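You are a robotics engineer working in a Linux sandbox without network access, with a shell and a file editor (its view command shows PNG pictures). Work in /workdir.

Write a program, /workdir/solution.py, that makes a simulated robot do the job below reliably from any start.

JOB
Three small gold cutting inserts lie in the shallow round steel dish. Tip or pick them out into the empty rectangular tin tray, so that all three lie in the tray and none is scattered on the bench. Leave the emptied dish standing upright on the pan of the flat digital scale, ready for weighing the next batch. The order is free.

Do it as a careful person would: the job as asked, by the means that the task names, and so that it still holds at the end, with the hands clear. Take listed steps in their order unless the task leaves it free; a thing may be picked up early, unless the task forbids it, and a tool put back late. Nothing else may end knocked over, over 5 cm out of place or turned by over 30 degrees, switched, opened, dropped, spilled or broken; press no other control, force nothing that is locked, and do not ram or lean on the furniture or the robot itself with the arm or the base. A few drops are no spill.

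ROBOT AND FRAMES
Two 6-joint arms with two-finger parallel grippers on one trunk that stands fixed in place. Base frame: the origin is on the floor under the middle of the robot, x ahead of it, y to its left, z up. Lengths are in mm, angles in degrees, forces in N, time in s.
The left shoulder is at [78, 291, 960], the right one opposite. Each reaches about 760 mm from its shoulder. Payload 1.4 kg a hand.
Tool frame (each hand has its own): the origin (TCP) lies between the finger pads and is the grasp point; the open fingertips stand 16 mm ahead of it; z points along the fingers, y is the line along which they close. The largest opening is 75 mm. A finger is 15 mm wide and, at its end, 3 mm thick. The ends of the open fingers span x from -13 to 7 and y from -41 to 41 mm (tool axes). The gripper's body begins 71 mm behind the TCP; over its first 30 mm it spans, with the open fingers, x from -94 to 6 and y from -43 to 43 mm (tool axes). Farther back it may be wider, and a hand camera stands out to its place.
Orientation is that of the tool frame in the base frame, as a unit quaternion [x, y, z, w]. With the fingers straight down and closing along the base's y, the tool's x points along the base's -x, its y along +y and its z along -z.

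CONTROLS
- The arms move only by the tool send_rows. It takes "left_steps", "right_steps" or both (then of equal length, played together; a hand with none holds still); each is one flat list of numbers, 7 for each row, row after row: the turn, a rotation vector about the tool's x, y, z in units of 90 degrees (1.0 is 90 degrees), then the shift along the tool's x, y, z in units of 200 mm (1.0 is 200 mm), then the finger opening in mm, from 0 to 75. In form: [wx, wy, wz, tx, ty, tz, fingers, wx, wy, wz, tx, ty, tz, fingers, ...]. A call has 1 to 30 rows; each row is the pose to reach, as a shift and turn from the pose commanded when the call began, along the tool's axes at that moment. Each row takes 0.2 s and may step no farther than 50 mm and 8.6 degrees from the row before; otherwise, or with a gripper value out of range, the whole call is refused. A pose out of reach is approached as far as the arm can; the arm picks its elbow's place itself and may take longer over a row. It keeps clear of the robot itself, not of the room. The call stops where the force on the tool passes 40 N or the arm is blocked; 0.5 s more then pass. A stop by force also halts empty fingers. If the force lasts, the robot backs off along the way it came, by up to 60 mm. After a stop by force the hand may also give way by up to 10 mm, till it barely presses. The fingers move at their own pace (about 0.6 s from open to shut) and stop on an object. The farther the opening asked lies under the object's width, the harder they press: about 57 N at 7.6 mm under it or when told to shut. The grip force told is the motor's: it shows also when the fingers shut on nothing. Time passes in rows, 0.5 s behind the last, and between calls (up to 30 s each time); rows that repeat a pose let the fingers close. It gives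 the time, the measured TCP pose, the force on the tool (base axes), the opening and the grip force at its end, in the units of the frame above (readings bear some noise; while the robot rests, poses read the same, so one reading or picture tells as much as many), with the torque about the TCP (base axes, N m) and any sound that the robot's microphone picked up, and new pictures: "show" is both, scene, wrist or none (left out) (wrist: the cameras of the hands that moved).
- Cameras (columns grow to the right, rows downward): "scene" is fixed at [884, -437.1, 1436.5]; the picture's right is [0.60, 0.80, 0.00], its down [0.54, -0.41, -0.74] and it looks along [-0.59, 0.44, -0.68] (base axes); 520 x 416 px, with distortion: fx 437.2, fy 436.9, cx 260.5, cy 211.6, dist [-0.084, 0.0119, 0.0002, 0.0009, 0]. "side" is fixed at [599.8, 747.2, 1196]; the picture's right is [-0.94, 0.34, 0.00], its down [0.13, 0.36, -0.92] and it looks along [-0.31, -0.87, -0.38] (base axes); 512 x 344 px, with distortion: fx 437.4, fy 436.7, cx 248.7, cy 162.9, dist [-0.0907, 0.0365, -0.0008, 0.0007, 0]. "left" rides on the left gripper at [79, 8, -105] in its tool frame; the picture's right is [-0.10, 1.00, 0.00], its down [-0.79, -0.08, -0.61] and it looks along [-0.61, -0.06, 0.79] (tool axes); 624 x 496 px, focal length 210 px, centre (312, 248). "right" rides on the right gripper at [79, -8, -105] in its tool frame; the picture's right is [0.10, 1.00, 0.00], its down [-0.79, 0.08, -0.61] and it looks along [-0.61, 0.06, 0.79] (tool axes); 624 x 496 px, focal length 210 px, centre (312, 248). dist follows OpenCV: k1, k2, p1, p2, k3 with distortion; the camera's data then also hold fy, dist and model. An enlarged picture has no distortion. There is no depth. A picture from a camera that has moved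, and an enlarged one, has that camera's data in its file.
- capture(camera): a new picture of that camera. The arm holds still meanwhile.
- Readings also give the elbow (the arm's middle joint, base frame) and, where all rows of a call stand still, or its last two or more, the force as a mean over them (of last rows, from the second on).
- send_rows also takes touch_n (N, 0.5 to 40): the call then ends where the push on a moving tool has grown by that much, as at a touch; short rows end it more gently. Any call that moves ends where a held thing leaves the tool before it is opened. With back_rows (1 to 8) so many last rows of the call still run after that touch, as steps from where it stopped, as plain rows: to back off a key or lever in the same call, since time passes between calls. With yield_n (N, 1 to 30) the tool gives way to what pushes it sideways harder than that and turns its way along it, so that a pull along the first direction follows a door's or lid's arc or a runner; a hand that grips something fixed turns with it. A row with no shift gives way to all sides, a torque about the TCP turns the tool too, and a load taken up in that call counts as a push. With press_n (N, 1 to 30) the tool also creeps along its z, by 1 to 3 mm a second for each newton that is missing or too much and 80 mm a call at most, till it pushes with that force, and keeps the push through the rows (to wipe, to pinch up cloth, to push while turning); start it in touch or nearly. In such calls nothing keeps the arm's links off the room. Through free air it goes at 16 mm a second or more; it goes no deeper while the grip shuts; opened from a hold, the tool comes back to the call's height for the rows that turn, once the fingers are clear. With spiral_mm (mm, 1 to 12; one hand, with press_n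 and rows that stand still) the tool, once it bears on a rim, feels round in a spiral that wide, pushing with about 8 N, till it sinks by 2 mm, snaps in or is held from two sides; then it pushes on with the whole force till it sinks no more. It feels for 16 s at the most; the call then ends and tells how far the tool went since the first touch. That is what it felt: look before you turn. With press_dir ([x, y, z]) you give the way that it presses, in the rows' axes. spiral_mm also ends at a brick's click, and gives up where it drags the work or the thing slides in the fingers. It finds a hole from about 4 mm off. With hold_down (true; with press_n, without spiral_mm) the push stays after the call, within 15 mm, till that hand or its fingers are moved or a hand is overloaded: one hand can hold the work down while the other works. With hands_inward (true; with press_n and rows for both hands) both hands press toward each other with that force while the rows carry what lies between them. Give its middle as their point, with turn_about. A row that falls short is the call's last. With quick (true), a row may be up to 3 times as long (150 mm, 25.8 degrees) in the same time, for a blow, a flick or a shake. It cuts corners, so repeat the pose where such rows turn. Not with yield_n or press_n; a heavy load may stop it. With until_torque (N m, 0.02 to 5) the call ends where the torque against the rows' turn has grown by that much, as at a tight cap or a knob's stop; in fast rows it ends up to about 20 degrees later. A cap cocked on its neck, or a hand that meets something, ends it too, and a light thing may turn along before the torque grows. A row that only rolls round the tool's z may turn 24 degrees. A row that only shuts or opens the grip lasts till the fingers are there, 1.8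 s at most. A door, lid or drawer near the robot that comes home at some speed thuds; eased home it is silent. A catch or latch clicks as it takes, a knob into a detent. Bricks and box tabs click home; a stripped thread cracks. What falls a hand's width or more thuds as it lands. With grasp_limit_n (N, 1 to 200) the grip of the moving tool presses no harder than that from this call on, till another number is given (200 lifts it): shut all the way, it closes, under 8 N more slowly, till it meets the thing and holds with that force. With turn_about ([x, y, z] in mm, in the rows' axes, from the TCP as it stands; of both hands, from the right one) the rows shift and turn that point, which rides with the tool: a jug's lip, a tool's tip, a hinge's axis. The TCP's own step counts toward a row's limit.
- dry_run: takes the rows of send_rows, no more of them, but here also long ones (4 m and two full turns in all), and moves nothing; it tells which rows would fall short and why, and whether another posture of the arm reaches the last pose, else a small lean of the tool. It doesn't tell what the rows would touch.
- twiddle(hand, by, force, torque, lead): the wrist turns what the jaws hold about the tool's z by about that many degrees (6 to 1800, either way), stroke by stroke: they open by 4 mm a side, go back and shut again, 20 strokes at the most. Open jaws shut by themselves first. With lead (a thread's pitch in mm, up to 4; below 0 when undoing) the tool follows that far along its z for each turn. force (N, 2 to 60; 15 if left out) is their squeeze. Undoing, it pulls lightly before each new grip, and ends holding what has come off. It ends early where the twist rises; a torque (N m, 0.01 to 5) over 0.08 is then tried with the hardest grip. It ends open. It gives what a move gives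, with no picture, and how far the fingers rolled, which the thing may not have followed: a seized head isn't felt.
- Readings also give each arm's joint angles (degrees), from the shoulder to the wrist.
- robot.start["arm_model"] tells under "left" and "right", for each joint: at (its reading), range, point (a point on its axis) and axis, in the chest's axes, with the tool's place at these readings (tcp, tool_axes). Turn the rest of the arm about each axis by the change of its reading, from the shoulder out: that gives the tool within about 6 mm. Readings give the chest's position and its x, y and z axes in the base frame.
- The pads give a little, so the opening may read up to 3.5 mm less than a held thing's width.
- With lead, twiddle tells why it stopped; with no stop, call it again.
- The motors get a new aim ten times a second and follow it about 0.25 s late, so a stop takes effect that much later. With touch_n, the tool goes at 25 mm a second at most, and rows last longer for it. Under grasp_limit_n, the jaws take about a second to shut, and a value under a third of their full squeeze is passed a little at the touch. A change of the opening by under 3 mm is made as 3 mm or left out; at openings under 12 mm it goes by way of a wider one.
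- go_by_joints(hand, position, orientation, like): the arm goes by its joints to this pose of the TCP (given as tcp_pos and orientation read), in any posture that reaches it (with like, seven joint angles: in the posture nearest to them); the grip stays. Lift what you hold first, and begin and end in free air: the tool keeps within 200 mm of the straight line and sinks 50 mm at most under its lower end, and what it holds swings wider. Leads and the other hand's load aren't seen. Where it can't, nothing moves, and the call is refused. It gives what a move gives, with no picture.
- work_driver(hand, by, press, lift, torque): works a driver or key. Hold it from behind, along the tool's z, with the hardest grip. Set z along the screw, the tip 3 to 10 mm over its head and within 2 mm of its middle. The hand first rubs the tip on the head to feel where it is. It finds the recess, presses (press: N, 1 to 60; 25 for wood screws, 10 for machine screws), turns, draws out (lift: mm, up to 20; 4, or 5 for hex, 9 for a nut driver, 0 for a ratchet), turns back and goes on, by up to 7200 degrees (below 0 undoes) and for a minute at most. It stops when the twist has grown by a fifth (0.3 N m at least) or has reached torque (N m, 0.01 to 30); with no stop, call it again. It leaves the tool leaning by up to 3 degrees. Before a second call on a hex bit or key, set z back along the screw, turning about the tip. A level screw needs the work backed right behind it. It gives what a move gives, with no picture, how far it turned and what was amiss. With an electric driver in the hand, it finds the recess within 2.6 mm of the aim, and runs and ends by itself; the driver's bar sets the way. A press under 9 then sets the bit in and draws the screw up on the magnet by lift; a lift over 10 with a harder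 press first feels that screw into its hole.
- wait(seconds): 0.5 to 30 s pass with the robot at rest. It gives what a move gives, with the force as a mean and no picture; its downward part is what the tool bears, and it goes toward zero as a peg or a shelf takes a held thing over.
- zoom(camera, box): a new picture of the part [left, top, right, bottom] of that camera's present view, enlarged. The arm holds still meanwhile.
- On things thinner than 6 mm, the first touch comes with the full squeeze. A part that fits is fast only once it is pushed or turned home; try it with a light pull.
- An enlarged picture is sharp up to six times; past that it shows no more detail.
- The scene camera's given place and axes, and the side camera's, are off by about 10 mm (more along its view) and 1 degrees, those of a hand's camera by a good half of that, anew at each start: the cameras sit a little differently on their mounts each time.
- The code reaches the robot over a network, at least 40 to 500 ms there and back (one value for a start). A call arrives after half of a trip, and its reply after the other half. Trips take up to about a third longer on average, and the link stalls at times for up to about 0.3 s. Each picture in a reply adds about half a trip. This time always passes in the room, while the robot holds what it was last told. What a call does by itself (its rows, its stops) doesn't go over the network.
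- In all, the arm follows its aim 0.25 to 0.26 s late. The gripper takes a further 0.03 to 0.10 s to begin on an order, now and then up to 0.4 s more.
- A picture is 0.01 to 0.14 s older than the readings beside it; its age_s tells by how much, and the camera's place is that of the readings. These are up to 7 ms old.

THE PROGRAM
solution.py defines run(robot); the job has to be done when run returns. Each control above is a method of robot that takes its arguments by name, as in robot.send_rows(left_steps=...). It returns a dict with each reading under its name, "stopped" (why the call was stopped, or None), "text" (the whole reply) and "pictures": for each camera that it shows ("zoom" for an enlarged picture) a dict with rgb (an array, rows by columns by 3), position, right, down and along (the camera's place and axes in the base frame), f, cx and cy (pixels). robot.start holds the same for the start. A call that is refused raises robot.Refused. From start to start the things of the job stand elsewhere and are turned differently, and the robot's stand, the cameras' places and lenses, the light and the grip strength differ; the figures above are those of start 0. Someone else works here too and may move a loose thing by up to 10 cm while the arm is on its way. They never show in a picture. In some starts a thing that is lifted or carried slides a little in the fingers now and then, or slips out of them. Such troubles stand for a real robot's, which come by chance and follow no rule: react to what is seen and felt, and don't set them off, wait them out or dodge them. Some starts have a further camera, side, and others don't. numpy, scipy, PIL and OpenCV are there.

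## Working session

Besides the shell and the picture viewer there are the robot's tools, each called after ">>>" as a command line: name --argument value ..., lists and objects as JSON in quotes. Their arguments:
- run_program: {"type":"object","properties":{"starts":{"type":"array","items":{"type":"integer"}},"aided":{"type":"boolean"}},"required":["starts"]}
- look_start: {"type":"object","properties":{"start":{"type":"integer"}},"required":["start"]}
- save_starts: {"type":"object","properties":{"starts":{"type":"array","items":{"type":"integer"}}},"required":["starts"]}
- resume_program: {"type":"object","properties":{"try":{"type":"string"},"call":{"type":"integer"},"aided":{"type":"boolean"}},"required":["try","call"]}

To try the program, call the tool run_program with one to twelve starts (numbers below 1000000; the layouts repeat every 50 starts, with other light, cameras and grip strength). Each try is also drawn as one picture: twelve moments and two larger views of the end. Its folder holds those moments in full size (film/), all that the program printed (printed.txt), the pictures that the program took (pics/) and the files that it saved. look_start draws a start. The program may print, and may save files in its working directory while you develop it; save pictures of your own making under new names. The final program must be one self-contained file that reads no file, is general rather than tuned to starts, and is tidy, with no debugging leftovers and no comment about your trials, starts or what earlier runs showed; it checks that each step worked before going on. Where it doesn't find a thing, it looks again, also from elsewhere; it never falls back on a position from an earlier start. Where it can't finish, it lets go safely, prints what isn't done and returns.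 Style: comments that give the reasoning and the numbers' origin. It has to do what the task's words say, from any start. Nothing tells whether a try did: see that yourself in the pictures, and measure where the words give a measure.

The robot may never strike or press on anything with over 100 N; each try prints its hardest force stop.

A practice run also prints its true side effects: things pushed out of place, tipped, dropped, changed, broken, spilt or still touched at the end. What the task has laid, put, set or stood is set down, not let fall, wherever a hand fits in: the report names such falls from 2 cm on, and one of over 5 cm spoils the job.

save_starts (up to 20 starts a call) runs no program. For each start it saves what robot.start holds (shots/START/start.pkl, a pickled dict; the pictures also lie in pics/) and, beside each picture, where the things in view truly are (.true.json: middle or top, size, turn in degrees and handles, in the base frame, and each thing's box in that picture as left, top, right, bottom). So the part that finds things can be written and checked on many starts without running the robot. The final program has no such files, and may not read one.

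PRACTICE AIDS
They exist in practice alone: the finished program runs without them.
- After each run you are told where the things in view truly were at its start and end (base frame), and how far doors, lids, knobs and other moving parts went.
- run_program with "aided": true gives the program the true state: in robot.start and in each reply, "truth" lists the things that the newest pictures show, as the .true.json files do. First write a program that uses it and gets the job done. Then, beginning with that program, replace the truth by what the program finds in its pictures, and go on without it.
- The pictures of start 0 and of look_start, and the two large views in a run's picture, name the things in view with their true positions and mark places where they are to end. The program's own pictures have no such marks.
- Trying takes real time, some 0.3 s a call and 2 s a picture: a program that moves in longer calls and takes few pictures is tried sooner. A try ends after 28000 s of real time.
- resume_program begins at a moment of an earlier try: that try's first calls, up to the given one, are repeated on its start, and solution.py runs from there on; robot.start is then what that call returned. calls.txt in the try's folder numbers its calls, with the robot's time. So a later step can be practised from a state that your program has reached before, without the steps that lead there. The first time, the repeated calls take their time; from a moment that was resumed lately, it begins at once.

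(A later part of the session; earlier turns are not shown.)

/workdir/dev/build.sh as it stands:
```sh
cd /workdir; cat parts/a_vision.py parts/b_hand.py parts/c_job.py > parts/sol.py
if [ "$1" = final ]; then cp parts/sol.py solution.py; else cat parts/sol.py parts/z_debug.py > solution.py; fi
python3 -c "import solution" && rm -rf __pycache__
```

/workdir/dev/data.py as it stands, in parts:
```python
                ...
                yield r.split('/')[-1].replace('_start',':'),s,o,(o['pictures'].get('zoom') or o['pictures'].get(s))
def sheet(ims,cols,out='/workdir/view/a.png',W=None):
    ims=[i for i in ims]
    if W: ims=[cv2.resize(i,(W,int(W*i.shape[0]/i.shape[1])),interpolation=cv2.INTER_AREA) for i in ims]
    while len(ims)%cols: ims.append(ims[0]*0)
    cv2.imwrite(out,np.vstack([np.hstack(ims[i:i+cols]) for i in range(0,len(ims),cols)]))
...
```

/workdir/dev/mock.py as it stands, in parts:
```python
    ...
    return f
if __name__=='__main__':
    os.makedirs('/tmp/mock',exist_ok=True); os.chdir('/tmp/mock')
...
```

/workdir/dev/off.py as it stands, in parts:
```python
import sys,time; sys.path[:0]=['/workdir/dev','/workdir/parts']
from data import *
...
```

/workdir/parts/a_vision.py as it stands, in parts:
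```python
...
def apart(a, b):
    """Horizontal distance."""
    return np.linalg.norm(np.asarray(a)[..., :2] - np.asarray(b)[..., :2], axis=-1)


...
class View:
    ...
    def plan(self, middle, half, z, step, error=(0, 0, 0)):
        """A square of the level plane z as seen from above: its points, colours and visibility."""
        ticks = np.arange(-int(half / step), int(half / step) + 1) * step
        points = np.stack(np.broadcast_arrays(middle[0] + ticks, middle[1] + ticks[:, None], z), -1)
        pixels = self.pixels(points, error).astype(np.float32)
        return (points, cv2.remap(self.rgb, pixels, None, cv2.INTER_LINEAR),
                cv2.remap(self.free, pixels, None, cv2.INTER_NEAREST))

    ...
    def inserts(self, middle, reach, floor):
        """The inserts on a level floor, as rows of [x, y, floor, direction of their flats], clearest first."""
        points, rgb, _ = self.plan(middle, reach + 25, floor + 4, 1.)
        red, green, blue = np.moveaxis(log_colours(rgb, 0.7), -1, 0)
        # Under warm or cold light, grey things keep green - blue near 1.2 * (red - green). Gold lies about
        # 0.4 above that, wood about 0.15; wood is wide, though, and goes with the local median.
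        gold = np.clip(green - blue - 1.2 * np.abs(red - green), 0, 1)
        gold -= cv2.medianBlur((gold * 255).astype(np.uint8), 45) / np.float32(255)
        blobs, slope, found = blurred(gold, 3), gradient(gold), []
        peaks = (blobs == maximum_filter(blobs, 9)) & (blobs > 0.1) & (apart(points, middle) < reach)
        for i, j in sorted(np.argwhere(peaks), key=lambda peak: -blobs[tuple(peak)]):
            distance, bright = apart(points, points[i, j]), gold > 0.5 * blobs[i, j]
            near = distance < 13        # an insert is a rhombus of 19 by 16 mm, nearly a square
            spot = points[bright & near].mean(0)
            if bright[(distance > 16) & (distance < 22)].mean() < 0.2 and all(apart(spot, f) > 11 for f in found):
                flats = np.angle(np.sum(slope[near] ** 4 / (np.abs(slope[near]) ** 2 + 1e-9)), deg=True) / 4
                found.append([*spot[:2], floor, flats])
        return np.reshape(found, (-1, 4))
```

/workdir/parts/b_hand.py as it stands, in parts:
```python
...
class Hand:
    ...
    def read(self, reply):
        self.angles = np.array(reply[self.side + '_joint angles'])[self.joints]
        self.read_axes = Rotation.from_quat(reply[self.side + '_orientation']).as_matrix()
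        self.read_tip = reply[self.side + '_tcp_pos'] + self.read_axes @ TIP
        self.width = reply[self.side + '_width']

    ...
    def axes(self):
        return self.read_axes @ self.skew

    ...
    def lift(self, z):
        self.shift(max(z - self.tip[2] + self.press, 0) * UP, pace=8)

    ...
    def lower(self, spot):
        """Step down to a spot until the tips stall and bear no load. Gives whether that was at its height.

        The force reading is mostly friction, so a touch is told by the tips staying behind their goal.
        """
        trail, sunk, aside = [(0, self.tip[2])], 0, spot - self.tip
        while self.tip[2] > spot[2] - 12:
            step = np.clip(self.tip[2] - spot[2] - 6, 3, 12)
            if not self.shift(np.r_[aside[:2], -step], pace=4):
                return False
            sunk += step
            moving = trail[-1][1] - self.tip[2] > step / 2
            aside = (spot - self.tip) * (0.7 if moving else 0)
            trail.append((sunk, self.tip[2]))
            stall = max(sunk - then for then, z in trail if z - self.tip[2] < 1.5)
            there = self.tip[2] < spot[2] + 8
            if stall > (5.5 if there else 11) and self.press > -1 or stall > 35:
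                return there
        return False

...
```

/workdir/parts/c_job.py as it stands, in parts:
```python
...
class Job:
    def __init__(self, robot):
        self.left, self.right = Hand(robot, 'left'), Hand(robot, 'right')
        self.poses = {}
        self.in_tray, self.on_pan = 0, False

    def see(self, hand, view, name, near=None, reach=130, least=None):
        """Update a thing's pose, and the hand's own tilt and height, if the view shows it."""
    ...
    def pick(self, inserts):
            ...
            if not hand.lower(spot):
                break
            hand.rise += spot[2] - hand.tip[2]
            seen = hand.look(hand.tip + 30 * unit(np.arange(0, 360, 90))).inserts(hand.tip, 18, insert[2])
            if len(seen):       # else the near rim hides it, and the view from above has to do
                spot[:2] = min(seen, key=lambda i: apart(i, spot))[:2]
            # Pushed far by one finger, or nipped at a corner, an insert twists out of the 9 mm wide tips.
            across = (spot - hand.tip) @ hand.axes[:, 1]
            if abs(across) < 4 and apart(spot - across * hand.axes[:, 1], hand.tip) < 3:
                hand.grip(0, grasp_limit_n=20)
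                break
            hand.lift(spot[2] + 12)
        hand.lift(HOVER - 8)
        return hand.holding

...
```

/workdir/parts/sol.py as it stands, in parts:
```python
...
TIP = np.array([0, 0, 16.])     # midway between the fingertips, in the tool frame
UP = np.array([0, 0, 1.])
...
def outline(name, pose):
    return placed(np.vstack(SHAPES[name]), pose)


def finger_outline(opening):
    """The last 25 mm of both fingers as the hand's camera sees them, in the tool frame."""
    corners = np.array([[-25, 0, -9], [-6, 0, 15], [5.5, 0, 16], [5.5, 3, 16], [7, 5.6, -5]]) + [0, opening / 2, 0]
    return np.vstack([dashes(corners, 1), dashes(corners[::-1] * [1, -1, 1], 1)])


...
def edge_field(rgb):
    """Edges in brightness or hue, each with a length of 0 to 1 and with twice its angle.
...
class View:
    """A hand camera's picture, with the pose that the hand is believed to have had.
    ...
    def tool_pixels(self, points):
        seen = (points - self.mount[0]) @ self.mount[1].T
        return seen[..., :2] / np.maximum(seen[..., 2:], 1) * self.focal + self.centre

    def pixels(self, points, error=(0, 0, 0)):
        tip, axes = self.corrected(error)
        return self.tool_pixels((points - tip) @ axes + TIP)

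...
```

```bash
cd /workdir && cut -c1-210 runs/010_start10/out.txt | head -190
```

```text
#1 move [300. 350. 980.] R -> True tip [300.6 350.3 982.3] press 1.2 w 74.9 rise 0.0 
> find r dish
#2 move [ 372.6  -76.7 1000. ] R 60 -> True tip [375.5 -75.4 998.8] press -3.2 w 60.1 rise 0.0 
#3 camera_place -> [ 76.9  -9.5 -96.6]  [L0]
#4 search dish [480.   0. 780.   0.] 250 (4,4,6) -> (0.88,[427.5  32.5 780.    2. ],[-4.1  2.2 -4.5])  [L1]
#5 move [ 329.6  -56.1 1000. ] R 60 -> True tip [329.3 -57.5 999.1] press 1.7 w 60.1 rise -4.5 
#6 search dish [427.5  32.5 780.    2. ] 250 (1.50,1.50,5) -> (0.86,[427.6  35.9 780.   -0.2],[ 0.3 -0.  -0.2])  [L2]
#6 find r dish -> [427.6  35.9 780.   -0.2]  
#7 search dish [427.6  35.9 780.   -0.2] 130 (1.50,1.50,5) -> (0.88,[425.   33.4 780.   -3.4],[ 0.1  0.4 -3.5])  [L3]
#7 inserts [425.   33.4 780.   -3.4] 62 794.00 -> [[411.   55.8 794.  -44. ] [449.4  33.5 794.   44.3] [410.7  12.5 794.   44. ]]  [L4]
> find r tray
#8 move [ 318.4 -280.2 1000. ] R 60 -> True tip [ 317.4 -279.9 1000.7] press -0.1 w 60.1 rise -8.2 
#9 search tray [ 450. -270.  780.    0.] 250 (1.50,1.50,5) -> (0.90,[ 420.2 -268.7  780.    98.8],[ 0.  -0.7  2.2])  [L5]
#9 find r tray -> [ 420.2 -268.7  780.    98.8]  
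#10 search tray [ 420.2 -268.7  780.    98.8] 130 (1.50,1.50,5) -> (0.87,[ 423.  -265.8  780.    98.8],[ 0.5 -0.3  2. ])  [L6]
#10 inserts [ 423.  -265.8  780.    98.8] 110 784.00 -> []  [L7]
> pick [[411.   55.8 794.  -44. ] [449.4  33.5 794.   44.3] [410.7  12.5 794.   44. ]]
#11 move [410.7  12.5 844. ] R 28 -> True tip [408.6  12.8 844. ] press 3.5 w 28.1 rise -4.0 
#12 search dish [425.   33.4 780.   -3.4] 130 (1.50,1.50,5) -> (0.86,[424.3  40.5 780.   -0.8],[-0.3  0.  -2.4])  [L8]
#12 inserts [424.3  40.5 780.   -0.8] 62 794.00 -> [[410.5  63.5 794.  -43.4] [449.1  40.6 794.  -44.6] [410.7  20.1 794.   43.3]]  [L9]
#13 shift [  2.1   7.2 -12. ] -> True tip [412.1  18.5 830.1] press -1.4 w 28.1 rise -6.4 
#14 shift [ -1.    1.1 -12. ] -> True tip [413.   21.7 818. ] press -1.2 w 28.1 rise -6.4 
#15 shift [ -1.6  -1.2 -12. ] -> True tip [412.2  22.2 808.8] press 1.9 w 28.1 rise -6.4 
#16 shift [-1.  -1.5 -6.8] -> True tip [409.9  19.5 799.5] press -1.1 w 28.1 rise -6.4 
#17 shift [ 0.5  0.4 -3. ] -> True tip [409.9  19.7 797.7] press 0.5 w 28.1 rise -6.4 
#18 shift [ 0.5  0.3 -3. ] -> True tip [410.1  19.9 796. ] press 1.3 w 28.1 rise -6.4 
#19 shift [ 0.4  0.1 -3. ] -> True tip [410.1  19.9 795.8] press 4.3 w 28.1 rise -6.4 
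#20 shift [ 0.  0. -3.] -> True tip [410.3  19.8 795.5] press 6.5 w 28.1 rise -6.4 
#20 lower [410.7  20.1 796. ] -> True tip [410.3  19.8 795.5] press 6.5 w 28.1 rise -6.4 
#21 inserts [410.3  19.8 796. ] 18 794.00 -> [[408.1  18.3 794.  -44.2]]  [L10]
#22 grip 0 -> None tip [413.3  23.5 796.4] press 6.7 w 11.6 rise -6.0 
#23 shift [ 0.   0.  46.3] -> True tip [411.6  19.2 831.8] press -4.2 w 11.6 rise -6.0 
#23 pick [[411.   55.8 794.  -44. ] [449.4  33.5 794.   44.3] [410.7  12.5 794.   44. ]] -> True  
> lay_in_tray
#24 move [ 423.  -265.8  836. ] R -> True tip [ 422.8 -265.8  835.5] press 0.2 w 11.2 rise -6.0 
#25 search tray [ 423.  -265.8  780.    98.8] 130 (1.50,1.50,5) -> (0.86,[ 423.1 -260.7  780.    98.6],[ 0.3 -0.2  2. ])  [L11]
#25 inserts [ 423.1 -260.7  780.    98.6] 110 784.00 -> [[ 477.9 -255.   784.     0.5] [ 489.3 -249.7  784.    -2. ]]  [L12]
#26 shift [  0.3   5.1 -12. ] -> True tip [ 420.9 -261.1  824.1] press -0.5 w 11.2 rise -3.9 
#27 shift [  1.5   0.3 -12. ] -> True tip [ 421.3 -260.7  812.1] press 0.3 w 11.2 rise -3.9 
#28 shift [  1.2   0.  -12. ] -> True tip [ 421.5 -260.5  799.5] press -0.2 w 11.2 rise -3.9 
#29 shift [ 1.1 -0.1 -7.5] -> True tip [ 422.3 -260.6  790.7] press -1.3 w 11.2 rise -3.9 
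#30 shift [ 0.5 -0.1 -3. ] -> True tip [ 422.5 -260.2  788.5] press -0.5 w 11.2 rise -3.9 
#31 shift [ 0.4 -0.3 -3. ] -> True tip [ 423.2 -262.   786.2] press 0.4 w 11.2 rise -3.9 
#32 shift [-0.1  0.9 -3. ] -> True tip [ 423.9 -259.9  785.7] press 3.0 w 11.2 rise -3.9 
#33 shift [-0. -0. -3.] -> True tip [ 424.1 -260.1  785.4] press 4.5 w 11.2 rise -3.9 
#33 lower [ 423.1 -260.7  786. ] -> True tip [ 424.1 -260.1  785.4] press 4.5 w 11.2 rise -3.9 
#34 shift [0.  0.  4.5] -> True tip [ 424.2 -260.2  786.6] press 0.5 w 11.2 rise -3.9 
#35 grip 21.20 -> None tip [ 425.1 -260.1  787. ] press 1.2 w 21.4 rise -3.9 
#36 shift [ 0.   0.  58.2] -> True tip [ 426.2 -259.7  842.7] press -2.3 w 21.4 rise -3.9 
#36 lay_in_tray -> None  
> find r dish
#37 move [ 327.9  -49.6 1000. ] R 60 -> True tip [328.5 -49.9 998.8] press -1.0 w 60.4 rise -3.9 
#38 search dish [424.3  40.5 780.   -0.8] 250 (1.50,1.50,5) -> (0.86,[423.8  35.1 780.    2. ],[-0.6  0.5 -2.7])  [L13]
#38 find r dish -> [423.8  35.1 780.    2. ]  
#39 search dish [423.8  35.1 780.    2. ] 130 (1.50,1.50,5) -> (0.90,[424.4  34.  780.   -4.6],[-0.  -0.1 -1.8])  [L14]
#39 inserts [424.4  34.  780.   -4.6] 62 794.00 -> [[410.9  56.6 794.   44. ] [448.5  33.9 794.   42.3]]  [L15]
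> pick [[410.9  56.6 794.   44. ] [448.5  33.9 794.   42.3]]
#40 move [410.9  56.6 844. ] R 28 -> True tip [411.7  57.7 845.3] press -0.5 w 28.7 rise -8.4 
#41 search dish [424.4  34.  780.   -4.6] 130 (1.50,1.50,5) -> (0.89,[423.   41.6 780.    2.2],[-0.2 -0.1  0.5])  [L16]
#41 inserts [423.   41.6 780.    2.2] 62 794.00 -> [[447.   41.  794.   42.1] [409.6  64.6 794.   44.1]]  [L17]
#42 shift [ -2.1   6.9 -12. ] -> True tip [410.9  65.5 836.1] press 1.6 w 28.7 rise -7.9 
#43 shift [ -0.9  -0.6 -12. ] -> True tip [410.   64.7 823.4] press 0.4 w 28.7 rise -7.9 
#44 shift [ -0.3  -0.  -12. ] -> True tip [410.3  66.8 814.8] press 3.2 w 28.7 rise -7.9 
#45 shift [ -0.5  -1.5 -12. ] -> True tip [407.9  64.1 799.8] press 1.2 w 28.7 rise -7.9 
#46 shift [ 1.2  0.4 -3. ] -> True tip [409.4  62.4 797.1] press 1.8 w 28.7 rise -7.9 
#47 shift [ 0.1  1.6 -3. ] -> True tip [408.   63.6 795.2] press 2.3 w 28.7 rise -7.9 
#48 shift [ 1.1  0.8 -3. ] -> True tip [408.2  64.2 794.9] press 4.4 w 28.7 rise -7.9 
#49 shift [ 0.  0. -3.] -> True tip [408.4  64.2 794.7] press 7.5 w 28.7 rise -7.9 
#49 lower [409.6  64.6 796. ] -> True tip [408.4  64.2 794.7] press 7.5 w 28.7 rise -7.9 
#50 inserts [408.4  64.2 796. ] 18 794.00 -> [[406.9  62.8 794.  -44. ]]  [L18]
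#51 grip 0 -> None tip [412.3  69.6 797. ] press 8.1 w 11.2 rise -6.6 
#52 shift [ 0.   0.  47.2] -> True tip [411.5  67.2 834.4] press -3.5 w 11.2 rise -6.6 
#52 pick [[410.9  56.6 794.   44. ] [448.5  33.9 794.   42.3]] -> True  
> lay_in_tray
#53 move [ 423.1 -260.7  836. ] R -> True tip [ 422.2 -260.3  835. ] press 0.7 w 11.2 rise -6.6 
#54 search tray [ 423.1 -260.7  780.    98.6] 130 (1.50,1.50,5) -> (0.85,[ 423.  -261.4  780.    98.6],[ 0.4 -0.4  2.5])  [L19]
#54 inserts [ 423.  -261.4  780.    98.6] 110 784.00 -> [[ 476.8 -248.7  784.     2.8] [ 420.7 -263.2  784.    -0.1] [ 488.5 -242.7  784.     0.1]]  [L20]
#55 move [ 418.5 -231.7  836. ] R -> True tip [ 419.  -231.7  836. ] press -1.3 w 11.2 rise -4.1 
#56 search tray [ 423.  -261.4  780.    98.6] 130 (1.50,1.50,5) -> (0.85,[ 421.5 -258.   780.    98.9],[0.2 0.1 0.4])  [L21]
#56 inserts [ 421.5 -258.   780.    98.9] 110 784.00 -> [[ 470.8 -216.3  784.     7.7] [ 419.1 -259.9  784.     0.5]]  [L22]
#57 shift [ -2.1   3.3 -12. ] -> True tip [ 417.8 -228.5  825.6] press -0.0 w 11.2 rise -3.7 
#58 shift [ -0.7   0.1 -12. ] -> True tip [ 416.9 -228.2  813.7] press -1.1 w 11.2 rise -3.7 
#59 shift [ -0.1  -0.2 -12. ] -> True tip [ 416.5 -228.2  801.7] press -0.0 w 11.2 rise -3.7 
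#60 shift [ 0.2 -0.2 -9.7] -> True tip [ 417.2 -228.2  792.1] press -0.7 w 11.2 rise -3.7 
#61 shift [-0.3 -0.1 -3. ] -> True tip [ 416.6 -228.2  788.1] press -1.8 w 11.2 rise -3.7 
#62 shift [ 0.2 -0.1 -3. ] -> True tip [ 418.2 -228.8  787. ] press 0.4 w 11.2 rise -3.7 
#63 shift [-0.  0. -3.] -> True tip [ 417.7 -228.3  785.9] press 1.5 w 11.2 rise -3.7 
#64 shift [-0. -0. -3.] -> True tip [ 417.9 -228.3  785.9] press 4.6 w 11.2 rise -3.7 
#64 lower [ 416.8 -228.4  786. ] -> True tip [ 417.9 -228.3  785.9] press 4.6 w 11.2 rise -3.7 
#65 shift [0.  0.  4.6] -> True tip [ 418.  -228.2  787.1] press 0.4 w 11.2 rise -3.7 
#66 grip 21.20 -> None tip [ 418.1 -228.3  787.1] press 0.4 w 21.4 rise -3.7 
#67 shift [ 0.   0.  57.3] -> True tip [ 419.6 -228.6  843.2] press -1.7 w 21.4 rise -3.7 
#67 lay_in_tray -> None  
> find r dish
#68 move [ 326.9  -48.8 1000. ] R 60 -> True tip [327.9 -49.7 999.7] press -0.6 w 60.4 rise -3.7 
#69 search dish [423.   41.6 780.    2.2] 250 (1.50,1.50,5) -> (0.85,[427.9  38.2 780.    1.2],[-0.2 -0.2 -0.3])  [L23]
#69 find r dish -> [427.9  38.2 780.    1.2]  
#70 search dish [427.9  38.2 780.    1.2] 130 (1.50,1.50,5) -> (0.88,[424.8  34.1 780.   -2.8],[-0.4  0.3 -3.8])  [L24]
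#70 inserts [424.8  34.1 780.   -2.8] 62 794.00 -> [[448.9  33.9 794.   44.1]]  [L25]
> pick [[448.9  33.9 794.   44.1]]
#71 move [448.9  33.9 844. ] R 28 -> True tip [449.9  34.8 845.5] press -0.6 w 28.4 rise -7.8 
#72 search dish [424.8  34.1 780.   -2.8] 130 (1.50,1.50,5) -> (0.88,[427.3  39.7 780.   -1.1],[ 0.5 -0.1  0.5])  [L26]
#72 inserts [427.3  39.7 780.   -1.1] 62 794.00 -> [[451.6  39.8 794.  -44.6]]  [L27]
#73 shift [  1.7   5.  -12. ] -> True tip [449.8  38.5 833.9] press -1.5 w 28.4 rise -7.2 
#74 shift [  1.3   0.9 -12. ] -> True tip [454.1  41.8 826.1] press 3.1 w 28.4 rise -7.2 
#75 shift [ -1.7  -1.4 -12. ] -> True tip [452.5  39.7 812.9] press 2.4 w 28.4 rise -7.2 
#76 shift [ -0.6   0.1 -10.9] -> True tip [450.7  40.4 802.7] press 2.2 w 28.4 rise -7.2 
#77 shift [ 0.7 -0.4 -3. ] -> True tip [451.3  40.3 798.9] press 1.3 w 28.4 rise -7.2 
#78 shift [ 0.3 -0.4 -3. ] -> True tip [451.9  38.1 795.6] press 1.7 w 28.4 rise -7.2 
#79 shift [-0.2  1.2 -3. ] -> True tip [451.9  38.5 795.4] press 3.9 w 28.4 rise -7.2 
#80 shift [-0.  0. -3.] -> True tip [452.   38.5 795.1] press 6.9 w 28.4 rise -7.2 
#80 lower [451.6  39.8 796. ] -> True tip [452.   38.5 795.1] press 6.9 w 28.4 rise -7.2 
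#81 inserts [452.   38.5 796. ] 18 794.00 -> [[447.8  37.6 794.  -43.2]]  [L28]
#82 shift [ 0.   0.  18.9] -> True tip [449.7  37.4 802.2] press -4.8 w 28.4 rise -6.4 
#83 shift [-1.9  0.2 -3. ] -> True tip [448.4  39.  802. ] press -1.9 w 28.4 rise -6.4 
#84 shift [-0. -0. -3.] -> True tip [448.3  38.9 801.5] press 0.2 w 28.4 rise -6.4 
#84 lower [447.8  37.6 796. ] -> True tip [448.3  38.9 801.5] press 0.2 w 28.4 rise -6.4 
#85 inserts [448.3  38.9 796. ] 18 794.00 -> [[443.2  35.1 794.  -42. ]]  [L29]
#86 shift [ 0.   0.  12.2] -> True tip [447.   38.1 802.7] press -5.9 w 28.4 rise -11.8 
#87 shift [-3.8 -3.  -3. ] -> True tip [444.7  37.3 802.4] press -2.5 w 28.4 rise -11.8 
#88 shift [-0. -0. -3.] -> True tip [444.4  37.4 802. ] press 0.4 w 28.4 rise -11.8 
#88 lower [443.2  35.1 796. ] -> True tip [444.4  37.4 802. ] press 0.4 w 28.4 rise -11.8 
#89 inserts [444.4  37.4 796. ] 18 794.00 -> [[438.7  29.5 794.  -41.5]]  [L30]
#90 shift [ 0.   0.  12.4] -> True tip [444.3  36.3 804.9] press -5.3 w 28.4 rise -17.9 
#91 shift [ 0.   0.  25.8] -> True tip [445.2  36.7 832.7] press -2.4 w 28.4 rise -17.9 
#91 pick [[448.9  33.9 794.   44.1]] -> False  
> find r dish
#92 move [ 330.4  -49.9 1000. ] R 60 -> True tip [ 331.2  -49.4 1000.4] press -0.9 w 60.4 rise -17.9 
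#93 search dish [427.3  39.7 780.   -1.1] 250 (1.50,1.50,5) -> (0.84,[426.2  35.3 780.    1.1],[ 0.6 -0.6  2.4])  [L31]
#93 find r dish -> [426.2  35.3 780.    1.1]  
#94 search dish [426.2  35.3 780.    1.1] 130 (1.50,1.50,5) -> (0.88,[426.4  34.5 780.   -0.9],[-0.2 -0.   0.8])  [L32]
#94 inserts [426.4  34.5 780.   -0.9] 62 794.00 -> [[450.6  34.6 794.   42.6]]  [L33]
> pick [[450.6  34.6 794.   42.6]]
#95 move [450.6  34.6 844. ] R 28 -> True tip [448.3  36.5 845.5] press 1.3 w 28.4 rise -14.7 
#96 search dish [426.4  34.5 780.   -0.9] 130 (1.50,1.50,5) -> (0.91,[427.9  39.4 780.    0.8],[-0.2  0.2  7. ])  [L34]
#96 inserts [427.9  39.4 780.    0.8] 62 794.00 -> [[452.   39.4 794.  -44.8]]  [L35]
#97 shift [  3.7   2.9 -12. ] -> True tip [453.1  37.  839.4] press -1.7 w 28.4 rise -7.7 
#98 shift [ -0.8   1.7 -12. ] -> True tip [454.   42.2 830.8] press 1.1 w 28.4 rise -7.7 
#99 shift [ -1.4  -2.  -12. ] -> True tip [452.1  40.5 818.7] press 3.2 w 28.4 rise -7.7 
#100 shift [ -0.1  -0.7 -12. ] -> True tip [451.9  36.8 805.2] press 1.5 w 28.4 rise -7.7 
#101 shift [ 0.1  1.8 -3.2] -> True tip [450.1  39.3 801.1] press 0.6 w 28.4 rise -7.7 
#102 shift [ 1.3  0.1 -3. ] -> True tip [450.3  39.5 797.7] press 0.4 w 28.4 rise -7.7 
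#103 shift [ 1.2 -0.1 -3. ] -> True tip [453.2  37.6 795.3] press 0.2 w 28.4 rise -7.7 
#104 shift [-0.8  1.3 -3. ] -> True tip [451.5  40.3 794.5] press 2.4 w 28.4 rise -7.7 
#105 shift [ 0. -0. -3.] -> True tip [451.6  40.4 794.3] press 5.5 w 28.4 rise -7.7 
#105 lower [452.   39.4 796. ] -> True tip [451.6  40.4 794.3] press 5.5 w 28.4 rise -7.7 
#106 inserts [451.6  40.4 796. ] 18 794.00 -> [[446.4  39.6 794.  -43.8]]  [L36]
#107 shift [ 0.   0.  17.5] -> True tip [452.3  41.2 805.8] press -3.0 w 28.4 rise -6.0 
#108 shift [-5.9 -1.6 -3.8] -> True tip [447.9  39.5 803.5] press -0.7 w 28.4 rise -6.0 
#109 shift [-1.1  0.1 -3. ] -> True tip [445.3  38.8 801.4] press 1.3 w 28.4 rise -6.0 
#110 shift [ 0.8  0.6 -3. ] -> True tip [447.8  40.9 800.3] press 1.2 w 28.4 rise -6.0 
#111 shift [-0. -0. -3.] -> True tip [448.8  41.9 799.2] press 2.8 w 28.4 rise -6.0 
#112 shift [-0. -0. -3.] -> True tip [449.3  41.4 796. ] press 3.4 w 28.4 rise -6.0 
#113 shift [-2.  -1.3 -3. ] -> True tip [448.6  41.8 795.6] press 5.4 w 28.4 rise -6.0 
#114 shift [-0. -0. -3.] -> True tip [448.8  41.9 795.6] press 7.5 w 28.4 rise -6.0 
#114 lower [446.4  39.6 796. ] -> True tip [448.8  41.9 795.6] press 7.5 w 28.4 rise -6.0 
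#115 inserts [448.8  41.9 796. ] 18 794.00 -> [[446.5  39.6 794.  -44. ]]  [L37]
#116 shift [ 0.   0.  19.5] -> True tip [443.8  37.4 801.9] press -5.6 w 28.4 rise -5.6 
#117 shift [ 2.7  2.3 -3. ] -> True tip [448.5  41.4 801.7] press -1.3 w 28.4 rise -5.6 
#118 shift [-0. -0. -3.] -> True tip [448.9  42.1 801.4] press 1.0 w 28.4 rise -5.6 
#118 lower [446.5  39.6 796. ] -> True tip [448.9  42.1 801.4] press 1.0 w 28.4 rise -5.6 
#119 inserts [448.9  42.1 796. ] 18 794.00 -> [[442.9  36.  794.  -43.4]]  [L38]
#120 shift [ 0.  0. 13.] -> True tip [446.6  40.  803.7] press -3.4 w 28.4 rise -11.0 
#121 shift [ 0.   0.  28.9] -> True tip [448.3  41.2 834.6] press -2.6 w 28.4 rise -11.0 
#121 pick [[450.6  34.6 794.   42.6]] -> False  
> find r dish
#122 move [ 330.9  -50.1 1000. ] R 60 -> True tip [ 330.9  -50.  1000.8] press -0.4 w 60.4 rise -11.0 
#123 search dish [427.9  39.4 780.    0.8] 250 (1.50,1.50,5) -> (0.86,[427.4  37.7 780.   -2.1],[ 0.2 -0.2  0.5])  [L39]
#123 find r dish -> [427.4  37.7 780.   -2.1]  
#124 search dish [427.4  37.7 780.   -2.1] 130 (1.50,1.50,5) -> (0.88,[425.8  34.4 780.   -3. ],[-0.5  0.4 -1.2])  [L40]
#124 inserts [425.8  34.4 780.   -3. ] 62 794.00 -> [[450.2  34.5 794.   44.5]]  [L41]
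> pick [[450.2  34.5 794.   44.5]]
#125 move [450.2  34.5 844. ] R 28 -> True tip [450.5  34.5 844.2] press -0.4 w 29.0 rise -11.7 
#126 search dish [425.8  34.4 780.   -3. ] 130 (1.50,1.50,5) -> (0.90,[427.8  39.9 780.    1.3],[0.4 0.1 4.6])  [L42]
#126 inserts [427.8  39.9 780.    1.3] 62 794.00 -> [[452.3  40.1 794.   43.5]]  [L43]
#127 shift [  1.7   5.6 -12. ] -> True tip [454.1  42.5 840.6] press 1.6 w 29.0 rise -7.1 
#128 shift [ -1.3  -1.7 -12. ] -> True tip [452.5  41.1 829.4] press 4.5 w 29.0 rise -7.1 
#129 shift [ -0.2  -0.7 -12. ] -> True tip [452.4  41.2 817.4] press 4.1 w 29.0 rise -7.1 
#130 shift [ -0.1  -0.8 -12. ] -> True tip [452.2  37.2 802.8] press 1.5 w 29.0 rise -7.1 
#131 shift [ 0.1  2.1 -3. ] -> True tip [450.9  39.9 800. ] press 1.3 w 29.0 rise -7.1 
#132 shift [ 1.   0.2 -3. ] -> True tip [450.7  40.6 796.7] press 1.2 w 29.0 rise -7.1 
#133 shift [ 1.1 -0.3 -3. ] -> True tip [453.2  38.5 795.7] press 3.6 w 28.7 rise -7.1 
#134 shift [-0.  0. -3.] -> True tip [453.3  38.6 795.5] press 5.7 w 28.7 rise -7.1 
#134 lower [452.3  40.1 796. ] -> True tip [453.3  38.6 795.5] press 5.7 w 28.7 rise -7.1 
#135 inserts [453.3  38.6 796. ] 18 794.00 -> [[448.7  37.3 794.  -43.4]]  [L44]
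#136 shift [ 0.   0.  17.7] -> True tip [452.2  37.1 801.4] press -8.7 w 29.0 rise -6.6 
#137 shift [-3.5  0.2 -3. ] -> True tip [448.7  38.6 801.9] press -3.3 w 29.0 rise -6.6 
#138 shift [-0. -0. -3.] -> True tip [450.5  40.1 802.5] press 0.0 w 29.0 rise -6.6 
#138 lower [448.7  37.3 796. ] -> True tip [450.5  40.1 802.5] press 0.0 w 29.0 rise -6.6 
#139 inserts [450.5  40.1 796. ] 18 794.00 -> [[442.8  34.4 794.  -42.6]]  [L45]
```

View /workdir/runs/010_start10/film.png

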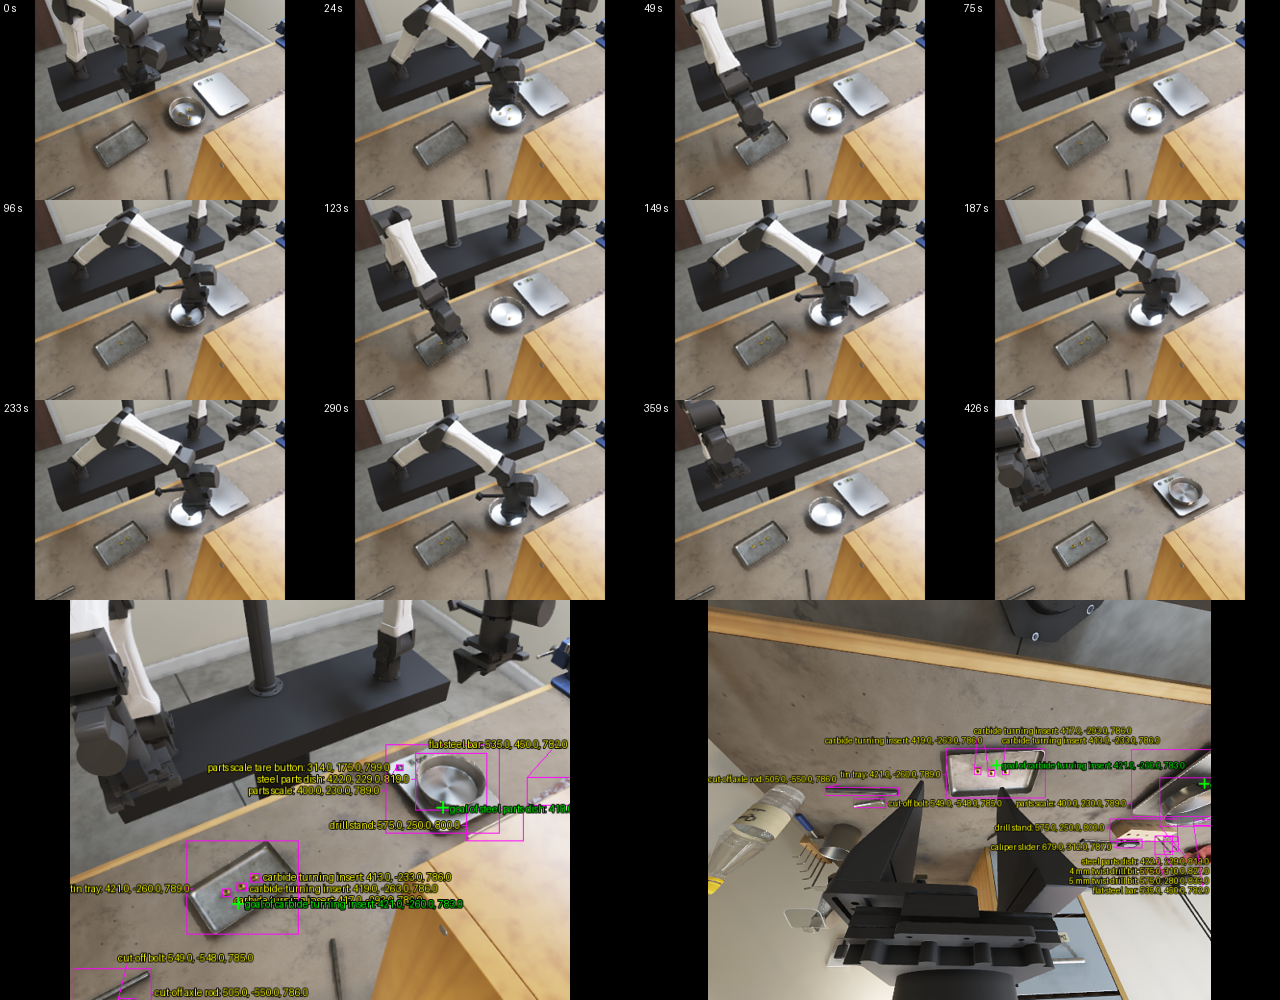

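```bash
cd /workdir && cat > dev/lv.py <<'EOF'
import sys, pickle, numpy as np, cv2
sys.path.insert(0,'/workdir/parts')
import sol
from sol import *
def load(run):
    return pickle.load(open(f'/workdir/runs/{run}/log.pkl','rb'))
def mk(d):
    v=View.__new__(View); v.__dict__.update(d); v.free=d['free'].astype(np.float32); v.edges=edge_field(v.rgb)*v.free; return v
def draw(entry):
    name,d,a,r=entry; v=mk(d); im=v.rgb.copy()
    def dots(p,c,rad=1):
        for x,y in p.reshape(-1,2):
            if abs(x)<5000 and abs(y)<5000: cv2.circle(im,(int(round(x)),int(round(y))),rad,c,-1)
    if name=='search':
        dots(v.pixels(outline(a[0],r[1])[::2,0],r[2]),(255,0,0))
    if name=='inserts':
        for i in r: dots(v.pixels(i[:3]+4*UP),(255,0,255),3)
        dots(v.tool_pixels(finger_outline(v.opening)[::2,0]),(0,255,0))
        dots(v.tool_pixels(TIP),(0,255,255),3)
    return im
if __name__=='__main__':
    ims=[]
    for arg in sys.argv[2:]:
        run,ks=arg.split(':'); L=load(run)
        for k in ks.split(','):
            im=cv2.resize(draw(L[int(k)]),(520,414),interpolation=cv2.INTER_AREA); cv2.putText(im,f'{run} L{k}',(5,18),0,0.55,(255,255,0),2); ims.append(im)
    n=min(3,len(ims))
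    while len(ims)%n: ims.append(ims[0]*0)
    cv2.imwrite('/workdir/view/'+sys.argv[1]+'.png',np.vstack([np.hstack(ims[i:i+n]) for i in range(0,len(ims),n)])[...,::-1])
EOF
python3 dev/lv.py a 010_start10:10,18,28,29,36,12; grep -h "inserts.* 18 794\|lower.*796" runs/010_start0/out.txt runs/010_start3/out.txt | cut -c1-160
```

```text
#19 lower [465.    3.9 796. ] -> True tip [464.8   5.9 794.3] press 5.5 w 28.0 rise -1.5 
#20 inserts [464.8   5.9 796. ] 18 794.00 -> [[463.9   3.2 794.  -41.4]]  [L9]
#48 lower [464.9  47.2 796. ] -> True tip [464.9  46.7 794.8] press 6.7 w 27.2 rise -1.7 
#49 inserts [464.9  46.7 796. ] 18 794.00 -> [[465.1  45.3 794.  -41. ]]  [L17]
#78 lower [506.6  23.8 796. ] -> True tip [506.6  24.2 795.6] press 5.4 w 27.4 rise -1.2 
#79 inserts [506.6  24.2 796. ] 18 794.00 -> [[503.4  22.4 794.  -41.4]]  [L27]
#83 lower [503.4  22.4 796. ] -> True tip [504.   24.6 796.1] press -0.3 w 27.4 rise -0.8 
#84 inserts [504.   24.6 796. ] 18 794.00 -> [[502.4  23.4 794.  -40.1]]  [L28]
#21 lower [413.1 -37.5 796. ] -> True tip [411.8 -37.5 794.5] press 8.6 w 28.2 rise -2.7 
#22 inserts [411.8 -37.5 796. ] 18 794.00 -> [[410.  -39.2 794.  -43. ]]  [L10]
#50 lower [412.3   6.1 796. ] -> True tip [412.1   4.9 794.5] press 5.8 w 27.2 rise -3.7 
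#51 inserts [412.1   4.9 796. ] 18 794.00 -> [[410.9   2.9 794.  -43.1]]  [L18]
#81 lower [453.2 -18.5 796. ] -> True tip [453.2 -19.6 795.5] press 3.6 w 27.2 rise -2.9 
#82 inserts [453.2 -19.6 796. ] 18 794.00 -> [[449.6 -20.5 794.  -42.8]]  [L28]
#90 lower [449.6 -20.5 796. ] -> True tip [451.9 -20.5 795.5] press 8.4 w 27.2 rise -2.4 
#91 inserts [451.9 -20.5 796. ] 18 794.00 -> [[449.7 -20.7 794.  -42.3]]  [L29]
```

View /workdir/view/a.png

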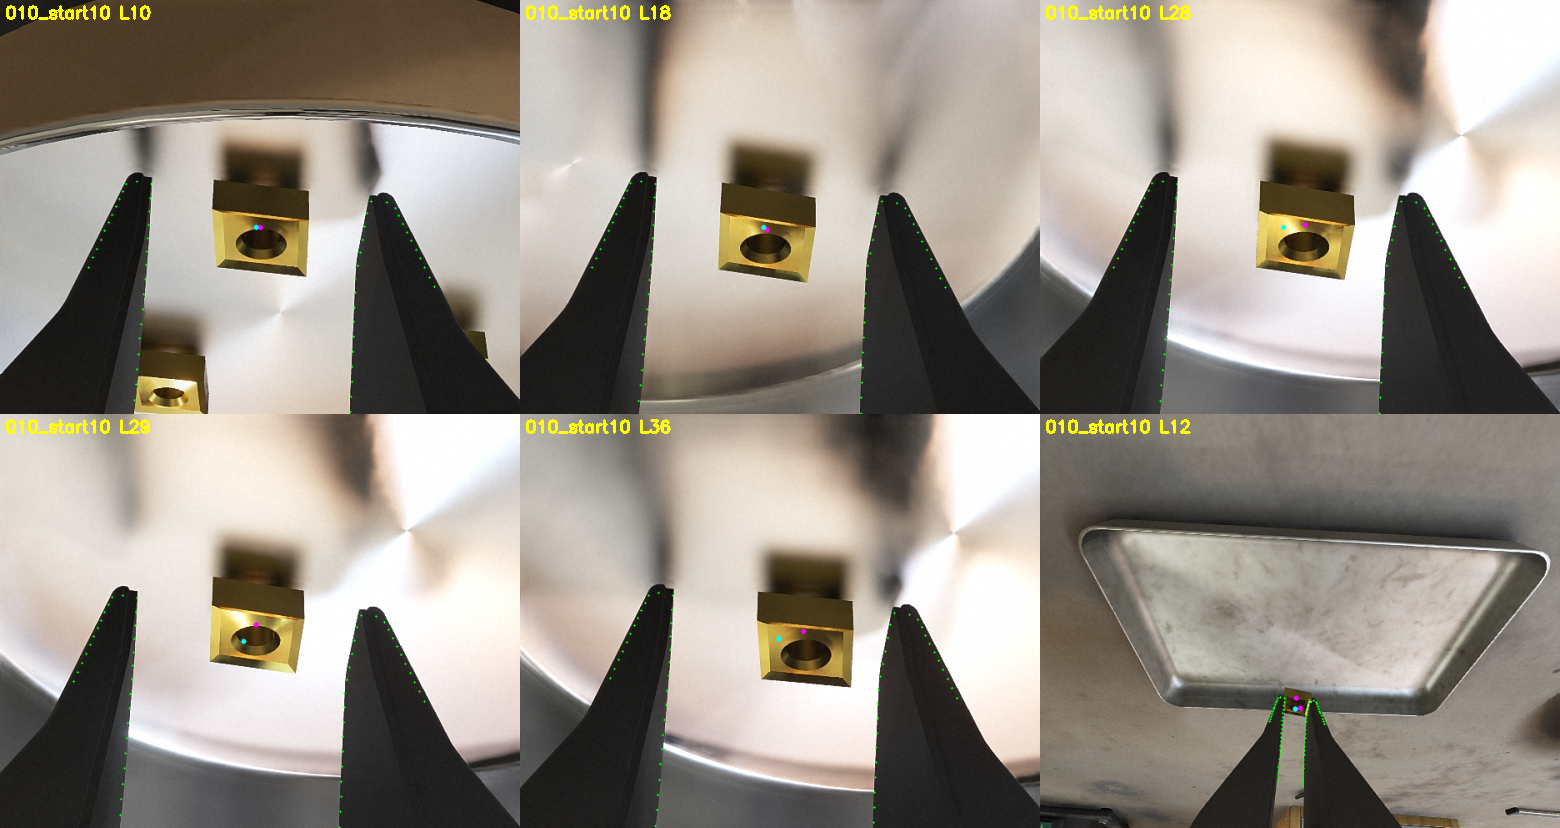

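```bash
cd /workdir && python3 - <<'EOF'
import re
p='parts/a_vision.py'; s=open(p).read()
s=s.replace("self.plan(middle, reach + 25, floor + 4, 1.)","self.plan(middle, reach + 25, floor + 2, 1.)     # at half their height")
open(p,'w').write(s)
p='parts/b_hand.py'; s=open(p).read()
s=s.replace("and self.press > -1 or stall > 35","and self.press > 3 or stall > 38")
open(p,'w').write(s)
p='parts/c_job.py'; s=open(p).read()
s=s.replace("if abs(across) < 4 and apart(spot - across * hand.axes[:, 1], hand.tip) < 3:","if abs(across) < 5 and apart(spot - across * hand.axes[:, 1], hand.tip) < 4:")
s=s.replace("hand.lift(spot[2] + 12)","hand.lift(spot[2] + 22)")
s=s.replace("        self.in_tray, self.on_pan = 0, False\n","        self.in_tray, self.on_pan = 0, False\n        self.foot = np.zeros(3)\n")
open(p,'w').write(s)
EOF
sh dev/build.sh
```

```text
(no output)
```

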